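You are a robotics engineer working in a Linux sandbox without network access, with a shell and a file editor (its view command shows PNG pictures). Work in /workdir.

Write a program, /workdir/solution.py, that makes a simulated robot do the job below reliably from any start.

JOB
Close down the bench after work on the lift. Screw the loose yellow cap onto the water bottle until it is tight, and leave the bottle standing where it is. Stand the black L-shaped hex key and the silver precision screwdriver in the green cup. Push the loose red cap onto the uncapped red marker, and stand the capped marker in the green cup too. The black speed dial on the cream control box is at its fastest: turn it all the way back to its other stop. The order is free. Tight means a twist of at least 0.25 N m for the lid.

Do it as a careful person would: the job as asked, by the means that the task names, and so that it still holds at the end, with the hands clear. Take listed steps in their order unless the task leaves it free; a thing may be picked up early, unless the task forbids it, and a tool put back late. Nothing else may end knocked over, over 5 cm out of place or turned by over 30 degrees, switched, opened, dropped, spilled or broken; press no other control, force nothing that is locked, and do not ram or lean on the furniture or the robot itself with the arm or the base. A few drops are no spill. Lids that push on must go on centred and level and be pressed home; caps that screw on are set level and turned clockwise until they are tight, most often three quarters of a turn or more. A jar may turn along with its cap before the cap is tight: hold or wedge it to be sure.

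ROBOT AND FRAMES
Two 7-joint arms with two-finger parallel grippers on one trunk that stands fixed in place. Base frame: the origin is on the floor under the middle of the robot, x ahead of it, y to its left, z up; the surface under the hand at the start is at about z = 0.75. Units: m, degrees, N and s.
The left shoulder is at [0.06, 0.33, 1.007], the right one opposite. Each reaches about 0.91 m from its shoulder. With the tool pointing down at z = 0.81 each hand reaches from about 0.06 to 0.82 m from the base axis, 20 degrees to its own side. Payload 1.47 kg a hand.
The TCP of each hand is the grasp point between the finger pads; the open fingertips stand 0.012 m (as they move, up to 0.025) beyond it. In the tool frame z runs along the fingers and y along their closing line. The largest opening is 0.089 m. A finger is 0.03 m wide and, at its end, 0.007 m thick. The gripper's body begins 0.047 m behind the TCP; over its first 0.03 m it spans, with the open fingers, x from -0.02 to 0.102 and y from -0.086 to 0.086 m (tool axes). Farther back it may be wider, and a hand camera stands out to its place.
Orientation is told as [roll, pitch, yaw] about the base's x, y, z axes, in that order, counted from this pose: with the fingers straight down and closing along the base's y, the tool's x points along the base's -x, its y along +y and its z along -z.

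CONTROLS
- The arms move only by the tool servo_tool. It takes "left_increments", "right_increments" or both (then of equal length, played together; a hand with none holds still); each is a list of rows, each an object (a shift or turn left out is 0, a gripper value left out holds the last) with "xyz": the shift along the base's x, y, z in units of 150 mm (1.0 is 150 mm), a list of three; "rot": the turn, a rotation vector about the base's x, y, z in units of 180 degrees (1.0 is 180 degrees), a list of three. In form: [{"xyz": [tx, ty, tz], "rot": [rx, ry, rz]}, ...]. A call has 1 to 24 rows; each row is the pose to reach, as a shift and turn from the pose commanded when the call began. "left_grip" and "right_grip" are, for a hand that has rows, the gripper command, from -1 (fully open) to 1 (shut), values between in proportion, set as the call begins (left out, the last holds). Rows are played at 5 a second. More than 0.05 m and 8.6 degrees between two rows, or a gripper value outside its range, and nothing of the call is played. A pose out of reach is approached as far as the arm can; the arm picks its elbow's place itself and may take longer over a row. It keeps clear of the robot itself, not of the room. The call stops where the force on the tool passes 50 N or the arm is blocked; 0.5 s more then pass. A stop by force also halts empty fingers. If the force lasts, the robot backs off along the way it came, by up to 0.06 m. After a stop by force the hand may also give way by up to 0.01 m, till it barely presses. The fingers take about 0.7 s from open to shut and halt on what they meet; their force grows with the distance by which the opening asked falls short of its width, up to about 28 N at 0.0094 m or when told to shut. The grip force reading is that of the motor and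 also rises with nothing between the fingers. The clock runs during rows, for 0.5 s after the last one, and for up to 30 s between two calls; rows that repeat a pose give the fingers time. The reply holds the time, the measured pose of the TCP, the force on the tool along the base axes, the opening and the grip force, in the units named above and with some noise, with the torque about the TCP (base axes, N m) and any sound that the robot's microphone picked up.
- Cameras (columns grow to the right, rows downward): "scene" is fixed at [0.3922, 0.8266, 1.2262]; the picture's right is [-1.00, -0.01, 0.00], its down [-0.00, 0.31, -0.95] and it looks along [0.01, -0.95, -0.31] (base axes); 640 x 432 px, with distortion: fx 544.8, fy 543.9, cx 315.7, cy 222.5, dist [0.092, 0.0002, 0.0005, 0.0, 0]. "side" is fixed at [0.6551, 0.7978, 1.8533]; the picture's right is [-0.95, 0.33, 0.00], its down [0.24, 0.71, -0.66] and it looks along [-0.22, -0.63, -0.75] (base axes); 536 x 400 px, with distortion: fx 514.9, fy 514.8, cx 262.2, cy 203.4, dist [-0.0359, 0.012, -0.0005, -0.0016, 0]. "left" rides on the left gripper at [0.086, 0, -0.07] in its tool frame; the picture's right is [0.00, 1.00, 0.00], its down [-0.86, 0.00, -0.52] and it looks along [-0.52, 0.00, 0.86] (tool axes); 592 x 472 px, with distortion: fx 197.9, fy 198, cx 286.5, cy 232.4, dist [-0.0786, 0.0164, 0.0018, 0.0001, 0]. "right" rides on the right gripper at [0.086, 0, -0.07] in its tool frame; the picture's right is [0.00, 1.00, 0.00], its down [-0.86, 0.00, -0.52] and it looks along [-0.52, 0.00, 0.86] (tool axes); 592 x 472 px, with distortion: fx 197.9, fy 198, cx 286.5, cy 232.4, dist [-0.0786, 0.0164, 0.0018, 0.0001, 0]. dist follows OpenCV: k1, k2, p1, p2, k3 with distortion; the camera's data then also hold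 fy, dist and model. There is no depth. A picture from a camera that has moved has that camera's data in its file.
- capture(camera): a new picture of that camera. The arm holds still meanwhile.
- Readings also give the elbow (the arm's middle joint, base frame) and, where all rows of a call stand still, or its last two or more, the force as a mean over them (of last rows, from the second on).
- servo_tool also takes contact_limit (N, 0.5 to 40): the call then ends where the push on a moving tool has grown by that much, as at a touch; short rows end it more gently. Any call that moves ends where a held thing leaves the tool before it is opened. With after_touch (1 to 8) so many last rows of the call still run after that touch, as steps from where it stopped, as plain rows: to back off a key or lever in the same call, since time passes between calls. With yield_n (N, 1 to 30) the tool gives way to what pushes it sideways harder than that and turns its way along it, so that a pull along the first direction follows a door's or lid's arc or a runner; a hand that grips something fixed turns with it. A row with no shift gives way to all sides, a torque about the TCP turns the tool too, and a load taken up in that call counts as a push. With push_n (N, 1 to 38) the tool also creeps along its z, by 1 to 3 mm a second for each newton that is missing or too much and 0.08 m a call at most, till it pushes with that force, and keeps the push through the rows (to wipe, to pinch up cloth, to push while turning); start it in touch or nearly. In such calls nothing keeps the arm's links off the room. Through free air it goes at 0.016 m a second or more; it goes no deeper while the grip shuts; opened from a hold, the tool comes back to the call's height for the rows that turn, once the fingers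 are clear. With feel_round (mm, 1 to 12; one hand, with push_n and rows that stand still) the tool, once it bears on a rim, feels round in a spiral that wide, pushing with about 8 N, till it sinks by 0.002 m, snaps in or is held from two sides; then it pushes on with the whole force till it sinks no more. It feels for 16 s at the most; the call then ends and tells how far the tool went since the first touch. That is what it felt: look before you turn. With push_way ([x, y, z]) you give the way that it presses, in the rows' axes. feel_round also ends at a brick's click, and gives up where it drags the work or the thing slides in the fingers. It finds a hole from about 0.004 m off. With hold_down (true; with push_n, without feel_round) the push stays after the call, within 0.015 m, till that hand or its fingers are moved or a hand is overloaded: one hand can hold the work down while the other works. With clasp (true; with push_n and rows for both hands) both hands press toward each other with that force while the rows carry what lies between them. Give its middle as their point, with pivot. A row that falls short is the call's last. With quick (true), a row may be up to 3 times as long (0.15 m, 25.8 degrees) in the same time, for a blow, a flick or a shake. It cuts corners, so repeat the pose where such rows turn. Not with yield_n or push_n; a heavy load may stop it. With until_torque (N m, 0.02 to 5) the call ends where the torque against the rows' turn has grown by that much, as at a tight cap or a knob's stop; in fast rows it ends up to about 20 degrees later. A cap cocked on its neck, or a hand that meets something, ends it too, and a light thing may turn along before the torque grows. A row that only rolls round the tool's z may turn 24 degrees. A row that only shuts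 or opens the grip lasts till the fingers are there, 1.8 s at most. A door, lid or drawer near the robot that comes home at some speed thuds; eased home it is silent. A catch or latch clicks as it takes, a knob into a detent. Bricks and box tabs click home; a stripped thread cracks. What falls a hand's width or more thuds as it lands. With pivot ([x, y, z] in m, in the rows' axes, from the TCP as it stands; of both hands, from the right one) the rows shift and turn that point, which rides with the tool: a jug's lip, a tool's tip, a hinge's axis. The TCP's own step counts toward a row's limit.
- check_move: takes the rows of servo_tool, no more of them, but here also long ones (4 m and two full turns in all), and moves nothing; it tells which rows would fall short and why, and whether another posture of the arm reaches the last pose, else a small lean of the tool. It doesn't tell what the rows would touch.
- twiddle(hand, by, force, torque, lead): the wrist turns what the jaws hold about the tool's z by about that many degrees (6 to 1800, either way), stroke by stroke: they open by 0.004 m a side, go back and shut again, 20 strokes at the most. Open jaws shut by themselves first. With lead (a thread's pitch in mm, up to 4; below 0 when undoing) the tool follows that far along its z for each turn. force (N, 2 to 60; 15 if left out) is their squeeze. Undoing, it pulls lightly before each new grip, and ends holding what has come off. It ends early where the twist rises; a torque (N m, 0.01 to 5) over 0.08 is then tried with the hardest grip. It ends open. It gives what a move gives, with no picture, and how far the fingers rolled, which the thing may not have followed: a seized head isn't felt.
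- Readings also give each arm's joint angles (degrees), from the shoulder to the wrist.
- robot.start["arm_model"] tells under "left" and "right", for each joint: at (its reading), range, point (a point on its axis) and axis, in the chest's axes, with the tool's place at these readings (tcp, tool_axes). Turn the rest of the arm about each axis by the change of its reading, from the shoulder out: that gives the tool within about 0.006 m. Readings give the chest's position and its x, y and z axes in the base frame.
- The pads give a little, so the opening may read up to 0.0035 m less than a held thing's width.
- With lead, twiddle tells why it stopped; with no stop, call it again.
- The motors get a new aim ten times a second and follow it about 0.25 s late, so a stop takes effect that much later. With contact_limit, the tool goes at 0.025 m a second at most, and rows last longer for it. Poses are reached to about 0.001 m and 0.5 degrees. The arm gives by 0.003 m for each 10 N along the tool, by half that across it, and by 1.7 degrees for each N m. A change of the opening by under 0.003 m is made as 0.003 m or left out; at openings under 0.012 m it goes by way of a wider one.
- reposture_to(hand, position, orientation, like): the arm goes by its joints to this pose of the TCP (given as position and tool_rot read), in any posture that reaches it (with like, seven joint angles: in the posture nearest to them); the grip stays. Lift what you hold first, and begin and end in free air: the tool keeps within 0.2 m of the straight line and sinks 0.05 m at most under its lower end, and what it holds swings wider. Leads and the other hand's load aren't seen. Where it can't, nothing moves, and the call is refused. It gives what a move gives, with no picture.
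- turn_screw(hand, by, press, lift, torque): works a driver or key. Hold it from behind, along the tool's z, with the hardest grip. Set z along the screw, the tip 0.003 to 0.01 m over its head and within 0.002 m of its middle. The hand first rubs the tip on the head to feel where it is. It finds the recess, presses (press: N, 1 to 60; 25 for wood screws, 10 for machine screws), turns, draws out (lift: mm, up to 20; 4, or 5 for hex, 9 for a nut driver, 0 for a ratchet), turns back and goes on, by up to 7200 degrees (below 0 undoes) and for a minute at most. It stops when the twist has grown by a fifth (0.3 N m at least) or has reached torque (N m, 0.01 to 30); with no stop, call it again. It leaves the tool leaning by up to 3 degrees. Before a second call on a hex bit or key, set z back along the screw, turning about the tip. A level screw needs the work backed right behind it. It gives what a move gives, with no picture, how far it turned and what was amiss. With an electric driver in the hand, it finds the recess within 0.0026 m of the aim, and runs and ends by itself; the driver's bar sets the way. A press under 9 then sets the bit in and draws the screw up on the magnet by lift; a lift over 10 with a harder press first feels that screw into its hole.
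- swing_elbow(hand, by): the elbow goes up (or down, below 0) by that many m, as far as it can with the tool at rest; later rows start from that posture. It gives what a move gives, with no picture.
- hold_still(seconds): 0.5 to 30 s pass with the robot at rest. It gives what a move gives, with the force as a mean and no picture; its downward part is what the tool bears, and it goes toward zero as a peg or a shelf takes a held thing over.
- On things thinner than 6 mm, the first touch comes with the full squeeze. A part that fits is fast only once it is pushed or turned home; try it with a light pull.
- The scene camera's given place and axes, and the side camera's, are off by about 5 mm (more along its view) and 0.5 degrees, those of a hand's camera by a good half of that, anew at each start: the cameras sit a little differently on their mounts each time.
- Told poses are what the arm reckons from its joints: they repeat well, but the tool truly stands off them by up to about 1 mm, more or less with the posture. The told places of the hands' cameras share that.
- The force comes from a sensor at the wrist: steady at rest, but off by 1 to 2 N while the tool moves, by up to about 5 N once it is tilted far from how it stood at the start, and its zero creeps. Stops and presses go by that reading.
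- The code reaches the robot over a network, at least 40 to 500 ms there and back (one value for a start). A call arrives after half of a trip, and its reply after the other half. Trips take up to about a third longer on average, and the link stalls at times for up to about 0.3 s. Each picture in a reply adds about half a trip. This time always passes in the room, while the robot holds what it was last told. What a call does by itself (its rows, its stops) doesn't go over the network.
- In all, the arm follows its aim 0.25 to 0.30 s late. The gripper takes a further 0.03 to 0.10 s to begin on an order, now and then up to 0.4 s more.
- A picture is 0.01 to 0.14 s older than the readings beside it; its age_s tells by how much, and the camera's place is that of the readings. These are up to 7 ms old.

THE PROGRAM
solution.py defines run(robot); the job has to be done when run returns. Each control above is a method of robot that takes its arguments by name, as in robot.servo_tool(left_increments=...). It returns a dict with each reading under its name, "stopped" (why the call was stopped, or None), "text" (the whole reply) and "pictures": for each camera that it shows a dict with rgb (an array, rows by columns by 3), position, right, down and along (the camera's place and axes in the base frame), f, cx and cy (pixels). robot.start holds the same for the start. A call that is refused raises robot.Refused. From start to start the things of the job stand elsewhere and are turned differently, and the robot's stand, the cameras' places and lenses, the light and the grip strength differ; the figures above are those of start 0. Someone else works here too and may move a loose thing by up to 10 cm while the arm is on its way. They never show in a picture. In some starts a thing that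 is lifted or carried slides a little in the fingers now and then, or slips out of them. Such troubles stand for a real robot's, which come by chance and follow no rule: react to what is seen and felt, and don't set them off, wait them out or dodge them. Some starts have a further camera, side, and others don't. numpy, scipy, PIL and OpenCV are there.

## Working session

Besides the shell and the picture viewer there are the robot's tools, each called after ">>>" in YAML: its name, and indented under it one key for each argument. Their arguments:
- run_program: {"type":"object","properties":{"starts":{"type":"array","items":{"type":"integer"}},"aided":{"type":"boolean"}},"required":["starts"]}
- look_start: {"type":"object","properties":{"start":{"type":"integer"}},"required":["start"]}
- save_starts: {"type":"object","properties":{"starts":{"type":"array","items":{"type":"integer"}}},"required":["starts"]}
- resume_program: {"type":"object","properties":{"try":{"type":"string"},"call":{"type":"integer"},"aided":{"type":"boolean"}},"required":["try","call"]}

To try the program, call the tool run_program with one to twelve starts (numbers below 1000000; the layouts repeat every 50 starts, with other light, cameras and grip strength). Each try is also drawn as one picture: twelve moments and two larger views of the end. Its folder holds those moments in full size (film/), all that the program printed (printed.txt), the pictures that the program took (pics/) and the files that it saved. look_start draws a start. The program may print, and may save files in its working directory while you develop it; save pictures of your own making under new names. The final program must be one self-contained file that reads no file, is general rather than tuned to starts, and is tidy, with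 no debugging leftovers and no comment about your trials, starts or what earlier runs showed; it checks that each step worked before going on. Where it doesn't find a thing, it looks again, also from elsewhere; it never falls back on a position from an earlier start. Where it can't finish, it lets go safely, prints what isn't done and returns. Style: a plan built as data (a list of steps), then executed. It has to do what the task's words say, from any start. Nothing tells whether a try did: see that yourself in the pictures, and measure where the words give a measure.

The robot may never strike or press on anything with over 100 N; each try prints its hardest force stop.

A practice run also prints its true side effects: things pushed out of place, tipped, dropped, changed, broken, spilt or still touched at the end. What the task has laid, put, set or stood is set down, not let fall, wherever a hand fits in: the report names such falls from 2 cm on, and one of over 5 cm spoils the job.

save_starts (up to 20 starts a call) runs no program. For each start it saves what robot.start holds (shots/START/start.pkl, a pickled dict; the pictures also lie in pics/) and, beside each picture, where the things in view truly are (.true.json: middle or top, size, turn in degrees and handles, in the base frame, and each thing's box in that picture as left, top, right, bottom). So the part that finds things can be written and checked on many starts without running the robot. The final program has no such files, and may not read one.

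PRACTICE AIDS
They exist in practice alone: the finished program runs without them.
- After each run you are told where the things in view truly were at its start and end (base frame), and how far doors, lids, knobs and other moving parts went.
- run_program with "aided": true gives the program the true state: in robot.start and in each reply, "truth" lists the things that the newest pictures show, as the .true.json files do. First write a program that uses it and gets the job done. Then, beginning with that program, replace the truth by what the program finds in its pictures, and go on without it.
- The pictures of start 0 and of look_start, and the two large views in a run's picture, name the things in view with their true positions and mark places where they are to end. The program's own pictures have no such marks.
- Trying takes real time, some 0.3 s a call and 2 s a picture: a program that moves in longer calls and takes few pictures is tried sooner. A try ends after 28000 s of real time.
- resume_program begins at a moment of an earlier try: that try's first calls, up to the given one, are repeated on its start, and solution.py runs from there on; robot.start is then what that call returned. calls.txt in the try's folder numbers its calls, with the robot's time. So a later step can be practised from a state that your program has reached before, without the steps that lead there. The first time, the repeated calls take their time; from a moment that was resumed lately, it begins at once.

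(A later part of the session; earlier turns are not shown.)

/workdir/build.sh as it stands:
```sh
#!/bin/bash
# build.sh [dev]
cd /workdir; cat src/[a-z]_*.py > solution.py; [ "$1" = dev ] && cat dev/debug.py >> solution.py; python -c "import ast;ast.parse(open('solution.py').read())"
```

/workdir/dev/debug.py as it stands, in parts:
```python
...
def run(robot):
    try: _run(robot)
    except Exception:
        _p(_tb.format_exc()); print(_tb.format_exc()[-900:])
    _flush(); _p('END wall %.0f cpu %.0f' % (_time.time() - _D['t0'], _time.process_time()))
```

>>> run_program:
  starts: [1,6,7,8,13,11]
  aided: true

```text
start 1: the program ran to its end; ended at 497 s after 223 calls; force stops 0; side effects: none; picture: runs/026_start1/film.png
truly, at the start (base frame, m): water bottle middle [0.403, -0.146, 0.856], turned -78.0 degrees; hex key middle [0.45, 0.377, 0.752], turned -3.0 degrees; plastic cup middle [0.567, -0.152, 0.8], turned -64.0 degrees; permanent marker middle [0.499, 0.0, 0.759], turned -90.0 degrees; precision screwdriver middle [0.374, -0.415, 0.759], turned 106.0 degrees; speed dial middle [0.792, -0.003, 0.804], turned to 70.0 degrees (shut 0.0, open 70.0); marker cap middle [0.42, 0.161, 0.773], turned -90.0 degrees
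truly, at the end (base frame, m): water bottle middle [0.403, -0.146, 0.856], turned -79.0 degrees; hex key middle [0.566, -0.162, 0.801], turned 132.0 degrees; plastic cup middle [0.566, -0.151, 0.8], turned -64.0 degrees; permanent marker middle [0.577, -0.142, 0.813], turned 56.0 degrees; precision screwdriver middle [0.556, -0.167, 0.834], turned -91.0 degrees; speed dial middle [0.792, -0.003, 0.804], turned to -0.0 degrees (shut 0.0, open 70.0); network plug tab middle [0.484, -0.659, 0.77], turned to -0.0 degrees (shut 0.0, open 14.0); network plug middle [0.484, -0.658, 0.762], turned -174.0 degrees; ctrl key middle [0.48, -0.701, 0.774], slid to -0.0 (shut 0.0, open 0.002); lid middle [0.403, -0.146, 0.96], turned 50.0 degrees; fn key middle [0.482, -0.722, 0.774], slid to -0.0 (shut 0.0, open 0.002); shift key middle [0.499, -0.708, 0.774], slid to -0.0 (shut 0.0, open 0.002); caps key middle [0.517, -0.701, 0.774], slid to -0.0 (shut 0.0, open 0.002); super key middle [0.484, -0.74, 0.774], slid to -0.0 (shut 0.0, open 0.002); tab key middle [0.535, -0.697, 0.774], slid to -0.0 (shut 0.0, open 0.002); z key middle [0.502, -0.738, 0.774], slid to -0.0 (shut 0.0, open 0.002)
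truly, parts that move: speed dial turns from 0 (shut) to 70 (open) degrees: 70 at the start, -0 to 70 on the way, -0 at the end; power switch turns from 0 (shut) to 20 (open) degrees: 20 at the start, 20 to 20 on the way, 20 at the end; down button slides from 0 (shut) to 3 (open) mm: -0 at the start, -0 to -0 on the way, -0 at the end; probe button slides from 0 (shut) to 3 (open) mm: -0 at the start, -0 to -0 on the way, -0 at the end; up button slides from 0 (shut) to 3 (open) mm: -0 at the start, -0 to -0 on the way, -0 at the end; cycle button slides from 0 (shut) to 3 (open) mm: -0 at the start, -0 to -0 on the way, -0 at the end; emergency stop slides from 0 (shut) to 7 (open) mm: 0 at the start, 0 to 0 on the way, 0 at the end; esc key slides from 0 (shut) to 2 (open) mm: -0 at the start, -0 to -0 on the way, -0 at the end
done: screw the lid onto the bottle
done: turn the speed dial to slow
done: stand the hex key in the cup
done: stand the screwdriver in the cup
done: push the cap onto the marker
done: stand the marker in the cup

start 6: the program ran to its end; ended at 708 s after 340 calls; force stops 0; side effects: none; picture: runs/026_start6/film.png
truly, at the start (base frame, m): water bottle middle [0.568, -0.303, 0.856], turned 146.0 degrees; hex key middle [0.468, 0.364, 0.752], turned -178.0 degrees; plastic cup middle [0.474, -0.107, 0.8], turned -124.0 degrees; permanent marker middle [0.449, 0.0, 0.759], turned -90.0 degrees; precision screwdriver middle [0.349, -0.47, 0.759], turned -101.0 degrees; speed dial middle [0.742, -0.003, 0.804], turned to 70.0 degrees (shut 0.0, open 70.0); marker cap middle [0.37, 0.161, 0.773], turned -90.0 degrees
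truly, at the end (base frame, m): water bottle middle [0.567, -0.303, 0.856], turned 146.0 degrees; hex key middle [0.479, -0.112, 0.802], turned 179.0 degrees; plastic cup middle [0.474, -0.107, 0.8], turned -124.0 degrees; permanent marker middle [0.483, -0.115, 0.813], turned -165.0 degrees; precision screwdriver middle [0.465, -0.098, 0.837], turned 101.0 degrees; speed dial middle [0.742, -0.003, 0.804], turned to 0.0 degrees (shut 0.0, open 70.0); lid middle [0.567, -0.303, 0.96], turned 21.0 degrees; network plug tab middle [0.434, -0.659, 0.77], turned to -0.0 degrees (shut 0.0, open 14.0); network plug middle [0.434, -0.658, 0.762], turned -174.0 degrees; ctrl key middle [0.43, -0.701, 0.774], slid to -0.0 (shut 0.0, open 0.002); shift key middle [0.449, -0.708, 0.774], slid to -0.0 (shut 0.0, open 0.002); fn key middle [0.432, -0.722, 0.774], slid to -0.0 (shut 0.0, open 0.002); caps key middle [0.467, -0.701, 0.774], slid to -0.0 (shut 0.0, open 0.002); tab key middle [0.485, -0.697, 0.774], slid to -0.0 (shut 0.0, open 0.002); super key middle [0.434, -0.74, 0.774], slid to -0.0 (shut 0.0, open 0.002); backtick key middle [0.503, -0.69, 0.774], slid to -0.0 (shut 0.0, open 0.002)
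truly, parts that move: speed dial turns from 0 (shut) to 70 (open) degrees: 70 at the start, -0 to 70 on the way, 0 at the end; power switch turns from 0 (shut) to 20 (open) degrees: 20 at the start, 20 to 20 on the way, 20 at the end; down button slides from 0 (shut) to 3 (open) mm: -0 at the start, -0 to -0 on the way, -0 at the end; probe button slides from 0 (shut) to 3 (open) mm: -0 at the start, -0 to -0 on the way, -0 at the end; up button slides from 0 (shut) to 3 (open) mm: -0 at the start, -0 to -0 on the way, -0 at the end; cycle button slides from 0 (shut) to 3 (open) mm: -0 at the start, -0 to -0 on the way, -0 at the end; emergency stop slides from 0 (shut) to 7 (open) mm: 0 at the start, 0 to 0 on the way, 0 at the end; backtick key slides from 0 (shut) to 2 (open) mm: -0 at the start, -0 to -0 on the way, -0 at the end
push the cap onto the marker: the cap slipped from the fingers
push the cap onto the marker: the cap slipped from the fingers
done: screw the lid onto the bottle
done: turn the speed dial to slow
done: stand the hex key in the cup
done: stand the screwdriver in the cup
done: push the cap onto the marker
done: stand the marker in the cup

start 7: the program ran to its end; ended at 426 s after 223 calls; force stops 0; side effects: none; picture: runs/026_start7/film.png
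truly, at the start (base frame, m): water bottle middle [0.464, -0.097, 0.856], turned 46.0 degrees; hex key middle [0.434, 0.181, 0.752], turned 95.0 degrees; plastic cup middle [0.501, 0.282, 0.8], turned -2.0 degrees; permanent marker middle [0.399, 0.1, 0.759], turned -90.0 degrees; precision screwdriver middle [0.326, -0.127, 0.759], turned -135.0 degrees; speed dial middle [0.692, 0.097, 0.804], turned to 70.0 degrees (shut 0.0, open 70.0); marker cap middle [0.32, 0.261, 0.773], turned -90.0 degrees; short test block middle [0.6, 0.3, 0.787], turned -93.0 degrees; down button middle [0.688, 0.173, 0.798], slid to -0.0 (shut 0.0, open 0.003); power switch middle [0.692, 0.218, 0.798], turned to 20.0 degrees (shut 0.0, open 20.0)
truly, at the end (base frame, m): water bottle middle [0.464, -0.096, 0.856], turned 46.0 degrees; hex key middle [0.497, 0.274, 0.802], turned 97.0 degrees; plastic cup middle [0.501, 0.282, 0.8], turned -2.0 degrees; permanent marker middle [0.519, 0.28, 0.814], turned -176.0 degrees; precision screwdriver middle [0.506, 0.265, 0.836], turned -32.0 degrees; speed dial middle [0.691, 0.097, 0.804], turned to 0.0 degrees (shut 0.0, open 70.0); network plug tab middle [0.384, -0.559, 0.77], turned to -0.0 degrees (shut 0.0, open 14.0); ctrl key middle [0.38, -0.601, 0.774], slid to -0.0 (shut 0.0, open 0.002); network plug middle [0.384, -0.558, 0.762], turned -174.0 degrees; fn key middle [0.382, -0.622, 0.774], slid to -0.0 (shut 0.0, open 0.002); shift key middle [0.399, -0.608, 0.774], slid to -0.0 (shut 0.0, open 0.002); caps key middle [0.417, -0.601, 0.774], slid to -0.0 (shut 0.0, open 0.002); super key middle [0.384, -0.64, 0.774], slid to -0.0 (shut 0.0, open 0.002); tab key middle [0.435, -0.597, 0.774], slid to -0.0 (shut 0.0,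 open 0.002); z key middle [0.402, -0.638, 0.774], slid to -0.0 (shut 0.0, open 0.002); a key middle [0.42, -0.627, 0.774], slid to -0.0 (shut 0.0, open 0.002)
truly, parts that move: speed dial turns from 0 (shut) to 70 (open) degrees: 70 at the start, -0 to 70 on the way, 0 at the end; down button slides from 0 (shut) to 3 (open) mm: -0 at the start, -0 to -0 on the way, -0 at the end; power switch turns from 0 (shut) to 20 (open) degrees: 20 at the start, 20 to 20 on the way, 20 at the end; probe button slides from 0 (shut) to 3 (open) mm: -0 at the start, -0 to -0 on the way, -0 at the end; up button slides from 0 (shut) to 3 (open) mm: -0 at the start, -0 to -0 on the way, -0 at the end; cycle button slides from 0 (shut) to 3 (open) mm: -0 at the start, -0 to -0 on the way, -0 at the end; backtick key slides from 0 (shut) to 2 (open) mm: -0 at the start, -0 to -0 on the way, -0 at the end; tab key slides from 0 (shut) to 2 (open) mm: -0 at the start, -0 to -0 on the way, -0 at the end
done: screw the lid onto the bottle
done: turn the speed dial to slow
done: stand the hex key in the cup
done: stand the screwdriver in the cup
done: push the cap onto the marker
done: stand the marker in the cup

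start 8: the program ran to its end; ended at 424 s after 208 calls; force stops 0; side effects: none; picture: runs/026_start8/film.png
truly, at the start (base frame, m): water bottle middle [0.32, -0.209, 0.856], turned -100.0 degrees; hex key middle [0.346, 0.265, 0.752], turned -97.0 degrees; plastic cup middle [0.453, -0.09, 0.8], turned 68.0 degrees; permanent marker middle [0.399, 0.0, 0.759], turned -90.0 degrees; precision screwdriver middle [0.34, -0.465, 0.759], turned -95.0 degrees; speed dial middle [0.692, -0.003, 0.804], turned to 70.0 degrees (shut 0.0, open 70.0); marker cap middle [0.32, 0.161, 0.773], turned -90.0 degrees; short test block middle [0.6, 0.2, 0.787], turned -93.0 degrees; lid middle [0.6, -0.2, 0.756], turned -90.0 degrees; usb stick middle [0.564, -0.117, 0.754], turned -20.0 degrees; down button middle [0.688, 0.073, 0.798], slid to -0.0 (shut 0.0, open 0.003); probe button middle [0.691, 0.04, 0.798], slid to -0.0 (shut 0.0, open 0.003); power switch middle [0.692, 0.118, 0.798], turned to 20.0 degrees (shut 0.0, open 20.0)
truly, at the end (base frame, m): water bottle middle [0.319, -0.209, 0.856], turned -101.0 degrees; hex key middle [0.467, -0.095, 0.801], turned 146.0 degrees; plastic cup middle [0.452, -0.092, 0.8], turned 67.0 degrees; permanent marker middle [0.439, -0.104, 0.813], turned 163.0 degrees; precision screwdriver middle [0.439, -0.085, 0.837], turned 148.0 degrees; speed dial middle [0.692, -0.003, 0.804], turned to 0.0 degrees (shut 0.0, open 70.0); lid middle [0.319, -0.209, 0.96], turned -113.0 degrees; network plug tab middle [0.384, -0.659, 0.77], turned to -0.0 degrees (shut 0.0, open 14.0); network plug middle [0.384, -0.658, 0.762], turned -174.0 degrees; ctrl key middle [0.38, -0.701, 0.774], slid to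 -0.0 (shut 0.0, open 0.002); shift key middle [0.399, -0.708, 0.774], slid to -0.0 (shut 0.0, open 0.002); caps key middle [0.417, -0.701, 0.774], slid to -0.0 (shut 0.0, open 0.002); fn key middle [0.382, -0.722, 0.774], slid to -0.0 (shut 0.0, open 0.002); tab key middle [0.435, -0.697, 0.774], slid to -0.0 (shut 0.0, open 0.002); backtick key middle [0.453, -0.69, 0.774], slid to -0.0 (shut 0.0, open 0.002); super key middle [0.384, -0.74, 0.774], slid to -0.0 (shut 0.0, open 0.002)
truly, parts that move: speed dial turns from 0 (shut) to 70 (open) degrees: 70 at the start, -0 to 70 on the way, 0 at the end; down button slides from 0 (shut) to 3 (open) mm: -0 at the start, -0 to -0 on the way, -0 at the end; probe button slides from 0 (shut) to 3 (open) mm: -0 at the start, -0 to -0 on the way, -0 at the end; power switch turns from 0 (shut) to 20 (open) degrees: 20 at the start, 20 to 20 on the way, 20 at the end; up button slides from 0 (shut) to 3 (open) mm: -0 at the start, -0 to -0 on the way, -0 at the end; cycle button slides from 0 (shut) to 3 (open) mm: -0 at the start, -0 to -0 on the way, -0 at the end; emergency stop slides from 0 (shut) to 7 (open) mm: 0 at the start, 0 to 0 on the way, 0 at the end; tab key slides from 0 (shut) to 2 (open) mm: -0 at the start, -0 to -0 on the way, -0 at the end
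done: screw the lid onto the bottle
done: turn the speed dial to slow
done: stand the hex key in the cup
done: stand the screwdriver in the cup
done: push the cap onto the marker
done: stand the marker in the cup

start 13: the program ran to its end; ended at 470 s after 224 calls; force stops 0; side effects: none; picture: runs/026_start13/film.png
truly, at the start (base frame, m): water bottle middle [0.42, -0.11, 0.856], turned -106.0 degrees; hex key middle [0.41, 0.345, 0.752], turned 163.0 degrees; plastic cup middle [0.538, 0.139, 0.8], turned 69.0 degrees; permanent marker middle [0.449, 0.0, 0.759], turned -90.0 degrees; precision screwdriver middle [0.538, -0.22, 0.759], turned 151.0 degrees; speed dial middle [0.742, -0.003, 0.804], turned to 70.0 degrees (shut 0.0, open 70.0); marker cap middle [0.37, 0.161, 0.773], turned -90.0 degrees
truly, at the end (base frame, m): water bottle middle [0.42, -0.11, 0.856], turned -106.0 degrees; hex key middle [0.532, 0.135, 0.802], turned -1.0 degrees; plastic cup middle [0.537, 0.139, 0.8], turned 69.0 degrees; permanent marker middle [0.533, 0.125, 0.813], turned -68.0 degrees; precision screwdriver middle [0.541, 0.151, 0.837], turned 165.0 degrees; speed dial middle [0.742, -0.003, 0.804], turned to 0.0 degrees (shut 0.0, open 70.0); network plug tab middle [0.434, -0.659, 0.77], turned to -0.0 degrees (shut 0.0, open 14.0); network plug middle [0.434, -0.658, 0.762], turned -174.0 degrees; ctrl key middle [0.43, -0.701, 0.774], slid to -0.0 (shut 0.0, open 0.002); shift key middle [0.449, -0.708, 0.774], slid to -0.0 (shut 0.0, open 0.002); fn key middle [0.432, -0.722, 0.774], slid to -0.0 (shut 0.0, open 0.002); caps key middle [0.467, -0.701, 0.774], slid to -0.0 (shut 0.0, open 0.002); tab key middle [0.485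, -0.697, 0.774], slid to -0.0 (shut 0.0, open 0.002); backtick key middle [0.503, -0.69, 0.774], slid to -0.0 (shut 0.0, open 0.002); esc key middle [0.519, -0.688, 0.774], slid to -0.0 (shut 0.0, open 0.002); one key middle [0.505, -0.709, 0.774], slid to -0.0 (shut 0.0, open 0.002)
truly, parts that move: speed dial turns from 0 (shut) to 70 (open) degrees: 70 at the start, -0 to 70 on the way, 0 at the end; power switch turns from 0 (shut) to 20 (open) degrees: 20 at the start, 20 to 20 on the way, 20 at the end; down button slides from 0 (shut) to 3 (open) mm: -0 at the start, -0 to -0 on the way, -0 at the end; probe button slides from 0 (shut) to 3 (open) mm: -0 at the start, -0 to -0 on the way, -0 at the end; up button slides from 0 (shut) to 3 (open) mm: -0 at the start, -0 to -0 on the way, -0 at the end; cycle button slides from 0 (shut) to 3 (open) mm: -0 at the start, -0 to -0 on the way, -0 at the end; emergency stop slides from 0 (shut) to 7 (open) mm: 0 at the start, 0 to 0 on the way, 0 at the end; tab key slides from 0 (shut) to 2 (open) mm: -0 at the start, -0 to -0 on the way, -0 at the end
done: screw the lid onto the bottle
done: turn the speed dial to slow
done: stand the hex key in the cup
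done: stand the screwdriver in the cup
done: push the cap onto the marker
done: stand the marker in the cup

start 11: the program ran to its end; ended at 511 s after 248 calls; force stops 0; side effects: none; picture: runs/026_start11/film.png
truly, at the start (base frame, m): water bottle middle [0.422, 0.104, 0.856], turned -179.0 degrees; hex key middle [0.385, 0.318, 0.752], turned -4.0 degrees; plastic cup middle [0.534, 0.126, 0.8], turned -66.0 degrees; permanent marker middle [0.449, 0.0, 0.759], turned -90.0 degrees; precision screwdriver middle [0.331, -0.288, 0.759], turned 93.0 degrees; speed dial middle [0.742, -0.003, 0.804], turned to 70.0 degrees (shut 0.0, open 70.0); marker cap middle [0.37, 0.161, 0.773], turned -90.0 degrees; usb stick middle [0.614, -0.117, 0.754], turned -20.0 degrees
truly, at the end (base frame, m): water bottle middle [0.423, 0.104, 0.856], turned 179.0 degrees; hex key middle [0.546, 0.135, 0.798], turned -119.0 degrees; plastic cup middle [0.534, 0.128, 0.8], turned -68.0 degrees; permanent marker middle [0.517, 0.121, 0.814], turned 40.0 degrees; precision screwdriver middle [0.55, 0.145, 0.839], turned 84.0 degrees; speed dial middle [0.742, -0.003, 0.804], turned to 0.0 degrees (shut 0.0, open 70.0); network plug tab middle [0.434, -0.659, 0.77], turned to -0.0 degrees (shut 0.0, open 14.0); network plug middle [0.434, -0.658, 0.762], turned -174.0 degrees; ctrl key middle [0.43, -0.701, 0.774], slid to -0.0 (shut 0.0, open 0.002); shift key middle [0.449, -0.708, 0.774], slid to -0.0 (shut 0.0, open 0.002); fn key middle [0.432, -0.722, 0.774], slid to -0.0 (shut 0.0, open 0.002); caps key middle [0.467, -0.701, 0.774], slid to -0.0 (shut 0.0, open 0.002); tab key middle [0.485, -0.697, 0.774], slid to -0.0 (shut 0.0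, open 0.002); super key middle [0.434, -0.74, 0.774], slid to -0.0 (shut 0.0, open 0.002); backtick key middle [0.503, -0.69, 0.774], slid to -0.0 (shut 0.0, open 0.002); z key middle [0.452, -0.738, 0.774], slid to -0.0 (shut 0.0, open 0.002)
truly, parts that move: speed dial turns from 0 (shut) to 70 (open) degrees: 70 at the start, -0 to 70 on the way, 0 at the end; power switch turns from 0 (shut) to 20 (open) degrees: 20 at the start, 20 to 20 on the way, 20 at the end; down button slides from 0 (shut) to 3 (open) mm: -0 at the start, -0 to -0 on the way, -0 at the end; probe button slides from 0 (shut) to 3 (open) mm: -0 at the start, -0 to -0 on the way, -0 at the end; up button slides from 0 (shut) to 3 (open) mm: -0 at the start, -0 to -0 on the way, -0 at the end; cycle button slides from 0 (shut) to 3 (open) mm: -0 at the start, -0 to -0 on the way, -0 at the end; emergency stop slides from 0 (shut) to 7 (open) mm: 0 at the start, 0 to 0 on the way, 0 at the end; parts scale tare button slides from 0 (shut) to 2 (open) mm: -0 at the start, -0 to -0 on the way, -0 at the end
done: screw the lid onto the bottle
done: turn the speed dial to slow
done: stand the hex key in the cup
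done: stand the screwdriver in the cup
done: push the cap onto the marker
done: stand the marker in the cup
```

```bash
cd /workdir && cat dev/debug.py && cat dev/L && dev/L 026_start6 "cap_marker" 120
```

```text
# ================================================================ DEV ONLY
import pickle as _pk, time as _time, functools as _ft, traceback as _tb
_D = dict(n=0, truth={}, job=None, depth=0, t0=_time.time(), ncall=0, pend=[])
_TN = {'cup': 'plastic cup', 'bottle': 'water bottle', 'closed bottle': 'water bottle', 'box': 'speed dial', 'lid': 'lid',
       'marker': 'permanent marker', 'capped marker': 'permanent marker', 'cap': 'marker cap',
       'screwdriver': 'precision screwdriver', 'key': 'hex key'}
_log = open('log.txt', 'w')
def _p(*a):
    j = _D['job']; t = j.rig.state.get('t', 0) if j else 0
    print('%3d %5.0f' % (_D['ncall'], t), ' ' * _D['depth'] + ' '.join(str(x) for x in a), file=_log, flush=True)
def _r(v, k=1000, d=1): return np.round(np.asarray(v, float) * k, d).tolist()
def _centre(name, T):
    if name == 'box': return at(T, (0, -0.0027, 0.054))
    if name == 'capped marker': return at(T, (0, 0, 0.059))
    if name == 'screwdriver': return at(T, (0, 0, 0.0865))
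    if name in ('bottle', 'closed bottle'): return at(T, (0, 0, 0.1065))
    return at(T, SHAPES[name].middle)
def _err(name, T):
    t = _D['truth'].get(_TN[name])
    if T is None: return 'None (true %s)' % (t and t['centre'])
    s = 'at %s' % _r(_centre(name, T), 1000, 0)
    if t:
        s += ' err %s' % _r(_centre(name, T) - t['centre'])
        if name == 'box': s += ' head %.1f dialyaw %s' % (bearing(T[:3, 0]), t.get('now'))
        elif SHAPES[name].has_heading(T) and abs(T[2, 2]) < 0.3:
            s += ' dyaw %.1f' % ((bearing(T[:3, 2]) - t['yaw'] - {'key': 180, 'screwdriver': 0}.get(name, 90) + 180) % 360 - 180)
        else: s += ' tilt %.0f/%s' % (np.degrees(np.arccos(min(1, abs(T[2, 2])))), t.get('tilt'))
    return s
def _flush():
    j = _D['job']
    for n, view in _D['pend']:
        im = cv2.resize(view.rgb.astype(np.uint8)[..., ::-1], None, fx=2, fy=2, interpolation=cv2.INTER_CUBIC)
        for name, T in j.poses().items():
            for piece in pieces_of(name, T):
                if view.depth(piece).min() > 0.01:
                    h = cv2.convexHull(np.round(np.clip(view.project(piece) * 2 + 0.5, -4000, 4000) * 16).astype(np.int32))
                    cv2.polylines(im, [h], True, (255, 0, 255), 1, cv2.LINE_AA, 4)
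        cv2.imwrite('o%03d.jpg' % n, im, [cv2.IMWRITE_JPEG_QUALITY, 85])
    _D['pend'] = []
_call = Rig.call
def _call2(self, name, **k):
    if name != 'capture' and _D['job'] and _D['pend']: _flush()
    before = {h: self.pose(h) for h in HANDS}
    _D['ncall'] += 1
    try: r = _call(self, name, **k)
    except Trouble as e:
        _p('  . REFUSED', e, k.get('hand') and (np.degrees(self.joints(k['hand'])).round().tolist(), np.round(k['like']).tolist(), _r(self.pose(k['hand'])[:3, 3], 1000, 0), _r(k['position'], 1000, 0))); raise
    for t in r.get('truth', []) if name == 'capture' else []: _D['truth'][t['name']] = t
    if name == 'servo_tool':
        h = 'left' if 'left_increments' in k else 'right'
        opts = {a: b for a, b in k.items() if 'increments' not in a}
        if r['stopped'] or r.get('heard') or 'out of reach' in r['text'] or set(opts) - {'contact_limit', h + '_grip'} or opts.get(h + '_grip') == 1:
            _p('  .', h[0], len(k[h + '_increments']), 'rows', {a: np.round(b, 2).tolist() for a, b in opts.items()}, '->', _r(self.pose(h)[:3, 3]), 'op', _r(self.opening(h)),
               'F', r[h + '_ft_force'], 'M', r[h + '_moment'], str(r['stopped'])[:40], r.get('heard', ''), [str(v)[:110] for a, v in r.items() if 'out of reach' in a])
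    if name == 'check_move' and any('fall short' in a for a in r): _p('  . check', r['text'][:130])
    if name == 'reposture_to': _p('  . repost', k['hand'][0], r['stopped'], np.round(np.degrees(self.joints(k['hand'])) - k['like']).tolist())
    return r
Rig.call = _call2
def _wrap(cls, name, after=None, enter=True):
    f = getattr(cls, name)
    def w(s, *a, **k):
        _D['job'] = s
        if enter: _p(name, *[x for x in a if isinstance(x, (str, float))])
        _D['depth'] += enter
        try: r = f(s, *a, **k)
        except Trouble as e:
            if enter and not hasattr(e, 'told'): e.told = _p('TROUBLE', e)
            raise
        except Exception as e:
            if not hasattr(e, 'told'): e.told = _p('CRASH', _tb.format_exc()[-1200:])
            raise
        finally: _D['depth'] -= enter
        if after: after(s, r, *a)
        return r
    setattr(cls, name, w)
_stance = Bench.stance
def _stance2(s, hand, picture):
    r = _stance(s, hand, picture); n = picture['n'] = _D['ncall'] + (900 if _D['ncall'] == 0 and hand == 'right' else 0)
    d = {k: v for k, v in s.__dict__.items() if k not in ('rig', 'first_pictures', 'first_stances', 'spots', 'earlier')}
    _pk.dump(dict(job=d, state={k: v for k, v in s.rig.state.items() if k not in ('pictures', 'text')}, stance=r, truth=dict(_D['truth'])), open('s%03d.pkl' % n, 'wb'))
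    return r
Bench.stance = _stance2
_wrap(Bench, 'view', lambda s, v, h, p, *a: _D['pend'].append((p['n'], v)), False)
def _after_survey(s, r):
    for n in s.loose: _p('  found', n, _err(n, s.poses().get(n)))
    _p('  clutter', len(s.clutter), 'top', np.round(s.top, 2).tolist()); _pk.dump(s.clutter, open('clutter.pkl', 'wb'))
_wrap(Bench, 'survey', _after_survey)
_wrap(Bench, 'refit', lambda s, r, n, *v: _p('refit', n, _err(n, r)), False)
_wrap(Job, 'refit_bottle', lambda s, r, v: _p('neck', _err('bottle', r)), False)
_wrap(Bench, 'refit_load', lambda s, r, h, *a: _p('load', s.held[h][0], 'match %.2f' % r, _err(s.held[h][0], s.carried(h)), 'grip', _r(s.held[h][1][:3, 3]), _r(s.held[h][1][:3, 2], 1, 2)), False)
_wrap(Bench, 'go', lambda s, r, h, g, *a: r is None and _p('NO ROUTE', h, len(g)), False)
_wrap(Job, 'read_dial', lambda s, r, h: _p('dial', r, s.dial), False)
_wrap(Job, 'find_in_cup', lambda s, r, n, *a: _p('in cup', n, 'sure %.2f' % r[0], _err(n, s.things['cup'] @ r[1])), False)
_wrap(Job, 'cap_gap', lambda s, r, *a: _p('gap %.1f' % (1e3 * r)), False)
_wrap(Job, 'lid_on_neck', lambda s, r: _p('lid on neck', _err('lid', r)), False)
_wrap(Job, 'sits_well', lambda s, r, T: _p('sits', r, _r(T[:3, 3] - s.things['bottle'][:3, 3]), 'tilt %.1f' % np.degrees(np.arccos(min(1, T[2, 2])))), False)
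_wrap(Job, 'turn_lid', lambda s, r, h, a: _p('turned', r, round(s.lid_turn), 'twist %.2f' % (s.rig.moment(h)[2] - a)), False)
_wrap(Job, 'find_mouth', lambda s, r, n, h: _p('mouth', n, _r(s.things[n][:3, 2], 1, 2), _D['truth'].get(_TN[n])))
_hol = hollowness
def hollowness(*a):
    r = _hol(*a); _p('hollowness %.2f' % r); return r
_wrap(Job, 'look_at_cap', lambda s, r, *a: _p('cap in marker frame', _r((np.linalg.inv(r[0]) @ r[1])[:3, 3]), _r((np.linalg.inv(r[0]) @ r[1])[:3, 2], 1, 3)), False)
for _n in ('take', 'close_in', 'set_down', 'close_bottle', 'hold_bottle', 'seat_lid', 'grip_lid', 'lift_lid', 'turn_dial', 'cap_marker', 'push_cap', 'keep_capped_marker',
           'stand_in_cup', 'aim_over_cup', 'check_in_cup', 'recover', 'let_go', 'withdraw'):
    if hasattr(Job, _n): _wrap(Job, _n)
_run = run
def run(robot):
    try: _run(robot)
    except Exception:
        _p(_tb.format_exc()); print(_tb.format_exc()[-900:])
    _flush(); _p('END wall %.0f cpu %.0f' % (_time.time() - _D['t0'], _time.process_time()))
#!/bin/bash
# dev/L rundir [from-pattern] [n]
grep -v "clutter\|  found\|\. check\|repost . None" runs/$1/log.txt | sed 's/stopped in row \([0-9]*\) ([a-z]* hand): /ST\1 /; s/None  \[\]$//; s/\.0\([],]\)/\1/g; s/, /,/g; s/'"'"'//g; s/contact_limit/cl/; s/   */  /g' | cut -c1-${W:-150} | awk -v p="${2:-.}" '$0~p{f=1} f' | head -${3:-70}
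168  361 cap_marker
168  361  take marker
171  372  close_in right marker
172  372  refit marker at [450,2,759] err [1,1.6,0] dyaw -0.2
175  376  refit marker at [450,2,759] err [1,1.6,0] dyaw -0.2
178  382  . r 1 rows {right_grip: 1.0} -> [431.6,1,778.4] op 17.8 F [0.8,-0.2,0.8] M [0.02,0.12,0.01] 
179  384  take cap
183  394  close_in left cap
184  394  refit cap at [369,161,773] err [-0.6,-0.4,0] tilt 0/0
187  399  refit cap at [370,160,773] err [-0.4,-1,0] tilt 0/0
190  405  . l 1 rows {left_grip: 1.0} -> [369.2,160,798.4] op 17.8 F [1,0.5,0.4] M [-0.07,0.16,-0.02] 
198  425  . l 21 rows {} -> [471.4,383,898.5] op 0.0 F [0.4,0.3,-0.1] M [-0.04,0.04,-0.05] ST5 the held t  []
199  429  TROUBLE the cap slipped from the fingers
199  429 recover
200  430 cap_marker
200  430  survey
203  435  NO ROUTE left 1
206  440  take cap
206  440  find_mouth cap
211  449  refit cap at [449,254,759] err [0.4,-0.4,1] dyaw -179.8
211  449  hollowness -0.02
217  461  refit cap at [450,251,759] err [1,-3.1,1] dyaw 179.9
217  461  hollowness 0.56
217  461  mouth cap [-0.02,1,0] {name: marker cap,centre: [0.449,0.254,0.758],size: [0.02,0.018,0.046],yaw: 1,tilt: 90,foot_top_z: [0.745,0.772]}
219  466  close_in left cap
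220  466  refit cap at [450,253,759] err [0.8,-0.7,1] dyaw -0.5
223  470  refit cap at [450,253,759] err [0.7,-0.5,1] dyaw -0.4
226  476  . l 1 rows {left_grip: 1.0} -> [449.7,269.4,781.8] op 18.1 F [0.7,0.4,0.7] M [-0.04,0.1,-0.07] 
233  490  . l 24 rows {} -> [537.9,434.6,921.3] op 0.0 F [0.6,0.1,0] M [-0.01,0.06,-0.05] ST12 the held  thud []
234  494  TROUBLE the cap slipped from the fingers
234  494 recover
235  495 cap_marker
235  495  survey
241  503  NO ROUTE left 1
244  508  NO ROUTE left 1
250  518  take cap
250  518  find_mouth cap
255  528  refit cap at [440,389,759] err [-1.2,-0.1,1] dyaw 178.9
255  528  hollowness 0.07
259  537  refit cap at [440,390,759] err [-1,1,1] dyaw 179.3
259  537  hollowness 0.61
259  537  mouth cap [-0.74,-0.67,0] {name: marker cap,centre: [0.441,0.389,0.758],size: [0.02,0.018,0.046],yaw: 133,tilt: 90,foot_top_z: [0.745,0.772]
259  537  take cap
262  545  close_in left cap
263  545  refit cap at [440,390,759] err [-0.9,1,1] dyaw -0.4
266  550  refit cap at [440,390,759] err [-1.4,0.8,1] dyaw -0.1
269  555  . l 1 rows {left_grip: 1.0} -> [437.1,388.1,779.4] op 17.8 F [0.8,0.2,0.6] M [-0.04,0.1,-0.02] 
270  557  set_down left
277  575  . l 16 rows {cl: 3.0} -> [467.3,216.3,779.3] op 17.8 F [0.8,0.3,0.4] M [-0.02,0.14,-0.01] ST16 the force  []
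280  578  refit cap at [467,212,759] err [0.2,-0.5,1] dyaw 0.2
280  578  find_mouth cap
284  587  refit cap at [467,211,759] err [0.3,-2.5,1] dyaw 0.6
284  587  hollowness 0.61
288  596  refit cap at [467,213,759] err [0.1,-0.4,1] dyaw 0.6
288  596  hollowness -0.01
288  596  mouth cap [0.02,1,0] {name: marker cap,centre: [0.467,0.213,0.758],size: [0.02,0.018,0.046],yaw: -2,tilt: 90,foot_top_z: [0.745,0.772]}
291  605  close_in left cap
292  605  refit cap at [468,212,759] err [0.5,-0.7,1] dyaw 0.3
295  610  refit cap at [467,212,759] err [0.4,-0.7,1] dyaw 0.3
298  616  . l 1 rows {left_grip: 1.0} -> [467.6,228.5,781.8] op 18.1 F [1,0.1,1.5] M [0,0.11,-0.07] 
305  630  load marker match 0.79 at [611,-112,911] err [-0.4,1,0.5] dyaw -29.5 grip [-43.2,0.3,18.9] [1,-0.01,0.01]
305  630  load cap match 0.92 at [524,-41,933] err [0.2,0.7,-0.7] dyaw -4.9 grip [19.5,0.2,40.1] [-0.84,0,-0.54]
305  630  cap in marker frame [-1.6,-9.4,149.3] [0.033,-0.083,0.996]
308  634  cap in marker frame [0.3,-0.3,125.3] [0,-0.002,1]
309  635  push_cap right left
309  635  gap 36.3
310  640  gap -0.3
311  643  . l 10 rows {push_n: 22,push_way: [0.76,-0.58,-0.28]} -> [584,-67.3,936.5] op 17.8 F [-13.7,8.2,5.2] M [-0.13,0.09,-0.47] None snap []
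313  643  load marker match 0.77 at [618,-123,912] err [-1.6,1.4,2.6] tilt 72/74 grip [-42.3,0.5,19.3] [1,-0.01,-0.03]
313  643  load cap match 0.86 at [580,-92,924] err [-0.2,-0.2,0.5] dyaw -7.3 grip [19.4,0.6,40.4] [-0.84,-0,-0.54]
313  643  cap in marker frame [-3,-1.7,86.7] [0.006,-0.025,1]
313  643  gap -2.3
313  643  keep_capped_marker right left
315  648 stand_in_cup capped marker
315  648  aim_over_cup left
321  663  load capped marker match 0.47 at [482,-121,997] err [0.8,0.1,0.7] tilt 6/5 grip [93.9,0.6,88.6] [-0.84,-0,-0.54]
325  671  load capped marker match 0.50 at [482,-120,997] err [0.5,0.8,1.2] tilt 7/5 grip [94,0.7,87.3] [-0.85,-0,-0.53]
325  671  refit cup at [474,-107,800] err [0.3,0.4,0] tilt 0/0
329  685  . l 14 rows {cl: 2.0} -> [471.2,-106,883.7] op 17.8 F [0.9,-0.1,0.9] M [-0.04,0.04,-0.1] ST12 the force  []
332  689  check_in_cup capped marker left
338  701  refit cup at [474,-107,800] err [-0.1,-0.1,0] tilt 0/0
338  701  in cup capped marker sure 0.70 at [483,-110,812] err [-0.4,4.9,-0.5] tilt 4/0
338  701  in cup screwdriver sure 0.64 at [463,-97,838] err [-2,1,1.2] tilt 13/90
338  701  in cup key sure 0.42 at [490,-110,802] err [11.3,1.6,-0.2] tilt 26/81
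338  701 withdraw
340  708 END wall 844 cpu 77
```

View /workdir/runs/026_start6/film.png

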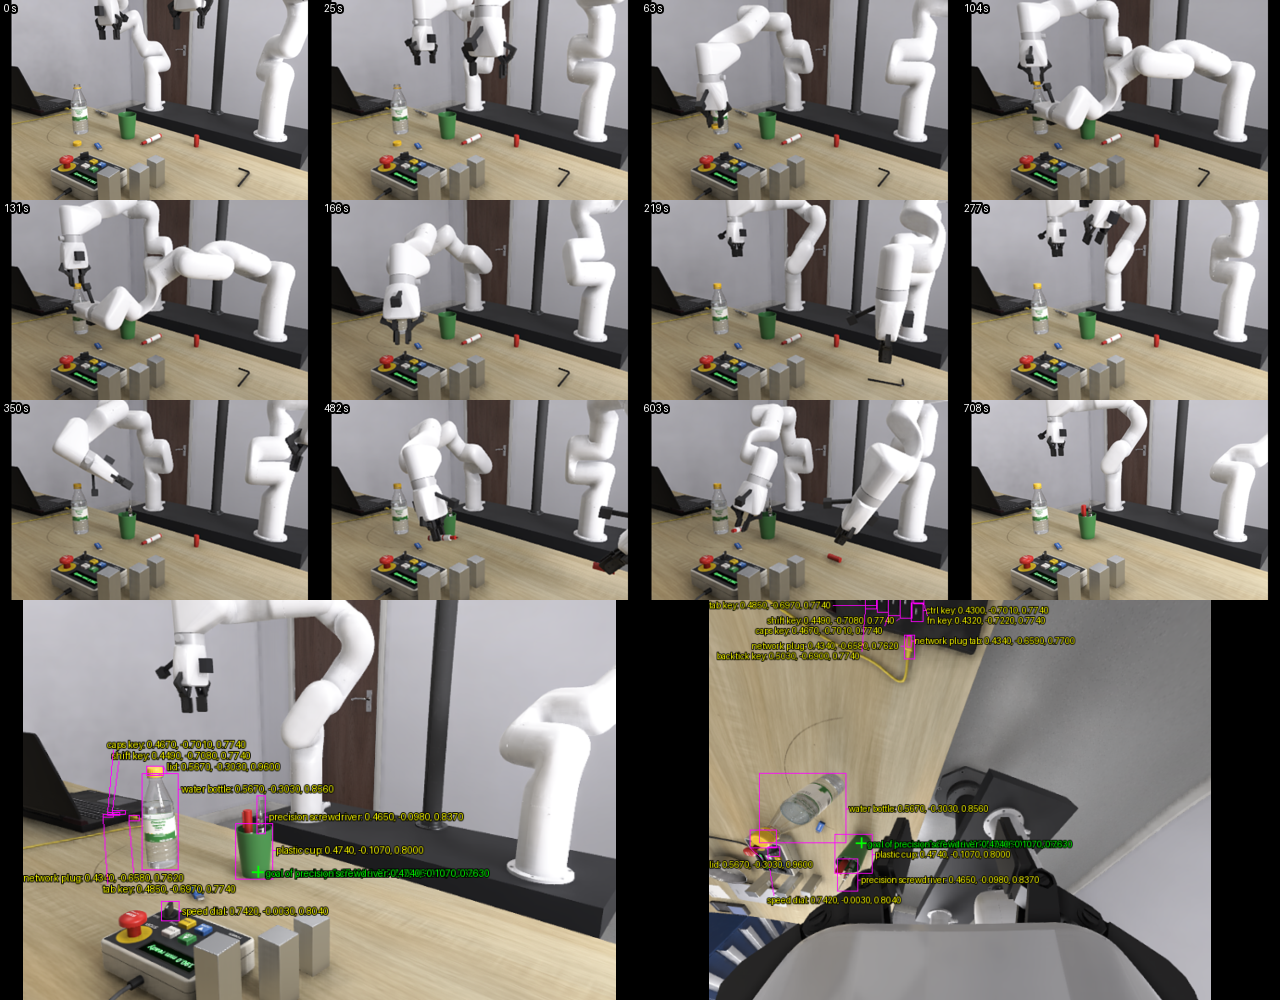

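```bash
cd /workdir && cat > dev/S <<'EOF'
#!/bin/bash
# dev/S run... : only the noteworthy lines
for r in "$@"; do echo "== $r"; grep -h "TROUBLE\|CRASH\|turned \|sits False\|set_down\|lift_lid\|REFUSED\|None (true\|thud\|END\|lid on neck\|NO ROUTE\|dial \|left the\|slide" runs/$r/log.txt | sed 's/\.0\([],]\)/\1/g; s/, /,/g; s/   */ /g' | cut -c1-${W:-110}; done
EOF
chmod +x dev/S; sed -i "s/'take', 'close_in', 'set_down',/'take', 'close_in', 'set_down', 'slide',/" dev/debug.py; dev/S 026_start{1,7,8,11,13}; dev/L 026_start1 "stand_in_cup key" 32
```

```text
== 026_start1
 52 114 lid on neck at [403,-146,963] err [-0.1,0.1,0.2] tilt 0/0
 64 142 turned True 267 twist 0.44
 74 163 dial True -33.0
 82 179 dial True 39.0
223 497 END wall 588 cpu 50
== 026_start7
 46 99 sits False [0.5,-0.3,213.9] tilt 0.1
 53 108 lid on neck at [464,-96,963] err [-0.2,0.7,-0.1] tilt 0/0
 66 134 turned True 266 twist 0.41
 75 151 dial True -34.0
 83 164 dial True 33.0
142 282 refit marker None (true [0.333,0.031,0.759])
223 426 END wall 550 cpu 55
== 026_start8
 46 97 sits False [0.3,0.8,213.7] tilt 0.1
 53 105 lid on neck at [319,-210,963] err [-0.4,-1.4,0.4] tilt 0/0
 65 133 turned True 265 twist 0.42
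 75 152 dial True -34.0
 83 166 dial True 33.0
208 424 END wall 496 cpu 55
== 026_start11
 53 111 lid on neck at [423,103,963] err [1.3,-0.9,-0] tilt 1/0
 64 136 turned True 266 twist 0.40
 73 155 dial True -35.0
 81 170 dial True 35.0
161 322 found key None (true [0.537,0.132,0.8])
248 510 END wall 571 cpu 71
== 026_start13
 46 104 sits False [0,0.2,213] tilt 0.1
 53 114 lid on neck at [420,-110,963] err [-0.2,0.4,0.1] tilt 0/0
 64 140 turned True 263 twist 0.42
 74 161 dial True -35.0
 82 176 dial True 37.0
224 470 END wall 558 cpu 52
 82  179 stand_in_cup key
 82  179  take key
 82  179  take key
 87  194  close_in left key
 88  194  refit key at [451,376,753] err [1.2,-0.9,0.8] dyaw 0.2
 91  199  refit key at [452,375,753] err [1.9,-1.5,0.8] dyaw 0.2
 95  208  . l 8 rows {push_n: 3,push_way: [-0,-0,-1]} -> [451.1,360.7,775.3] op 12.2 F [-0.6,-0.2,2.8] M [0.02,0.13,0] 
 96  209  . l 1 rows {left_grip: 1.0} -> [451.3,360.8,775.1] op 6.1 F [0.6,-0.3,2.7] M [0.08,0.09,0.01] 
100  215  . l 3 rows {cl: 3.0} -> [502.2,355.5,776.4] op 5.4 F [0.1,-0.2,0.7] M [0.03,-0.02,0.01] ST2 the force  []
103  218  refit key at [499,371,753] err [1.5,-1.2,0.8] dyaw -0.3
108  239  close_in right key
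109  239  refit key at [498,370,753] err [0.9,-2,0.8] dyaw -0.5
112  244  refit key at [498,370,753] err [1,-2.1,0.8] dyaw -0.5
116  252  . r 8 rows {push_n: 3,push_way: [-0,-0,-1]} -> [455.4,346,777.9] op 12.2 F [-1.3,-1.6,3.1] M [-0.01,-0.03,0.01] 
117  254  . r 1 rows {right_grip: 1.0} -> [455.7,346.1,777.6] op 5.4 F [-0.5,-0.6,3.3] M [-0.01,-0.04,0] 
118  256  aim_over_cup right
122  264  load key match 0.84 at [571,-167,916] err [1.8,-2.7,-2.8] tilt 13/76 grip [45.6,-0.5,87.1] [-0.67,0,-0.74]
122  264  refit cup at [568,-153,800] err [0.6,-0.6,0] tilt 0/0
128  279  check_in_cup key right
132  290  refit cup at [567,-153,800] err [-0.2,-1.4,0] tilt 0/0
132  290  in cup key sure 0.52 at [567,-166,799] err [0.8,-2.4,-0.5] tilt 17/73
132  290 stand_in_cup screwdriver
132  290  take screwdriver
137  312  close_in left screwdriver
138  312  refit screwdriver at [373,-415,758] err [-1.3,0.3,-0.5] dyaw 0.1
141  318  refit screwdriver at [373,-414,758] err [-1.4,1.3,-0.5] dyaw 0.1
144  324  . l 1 rows {left_grip: 1.0} -> [366.5,-393.8,782] op 16.0 F [0.7,-0.2,-0.1] M [-0.01,0.06,-0.01] 
145  326  aim_over_cup left
149  334  load screwdriver match 0.60 at [555,-170,954] err [-1.8,-3.5,-0.4] tilt 11/77 grip [80.7,-1.4,80.3] [-0.84,0.02,-0.54]
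149  334  refit cup at [566,-153,800] err [-1,-1.2,0] tilt 0/0
152  345  . l 14 rows {cl: 2.0} -> [564.7,-151.1,864.1] op 16.0 F [0.5,-0.7,0.1] M [0.02,0.06,-0.08] ST14 the force  []
155  350  check_in_cup screwdriver left
```

```bash
cd /workdir && ./build.sh dev
```

```text
(no output)
```

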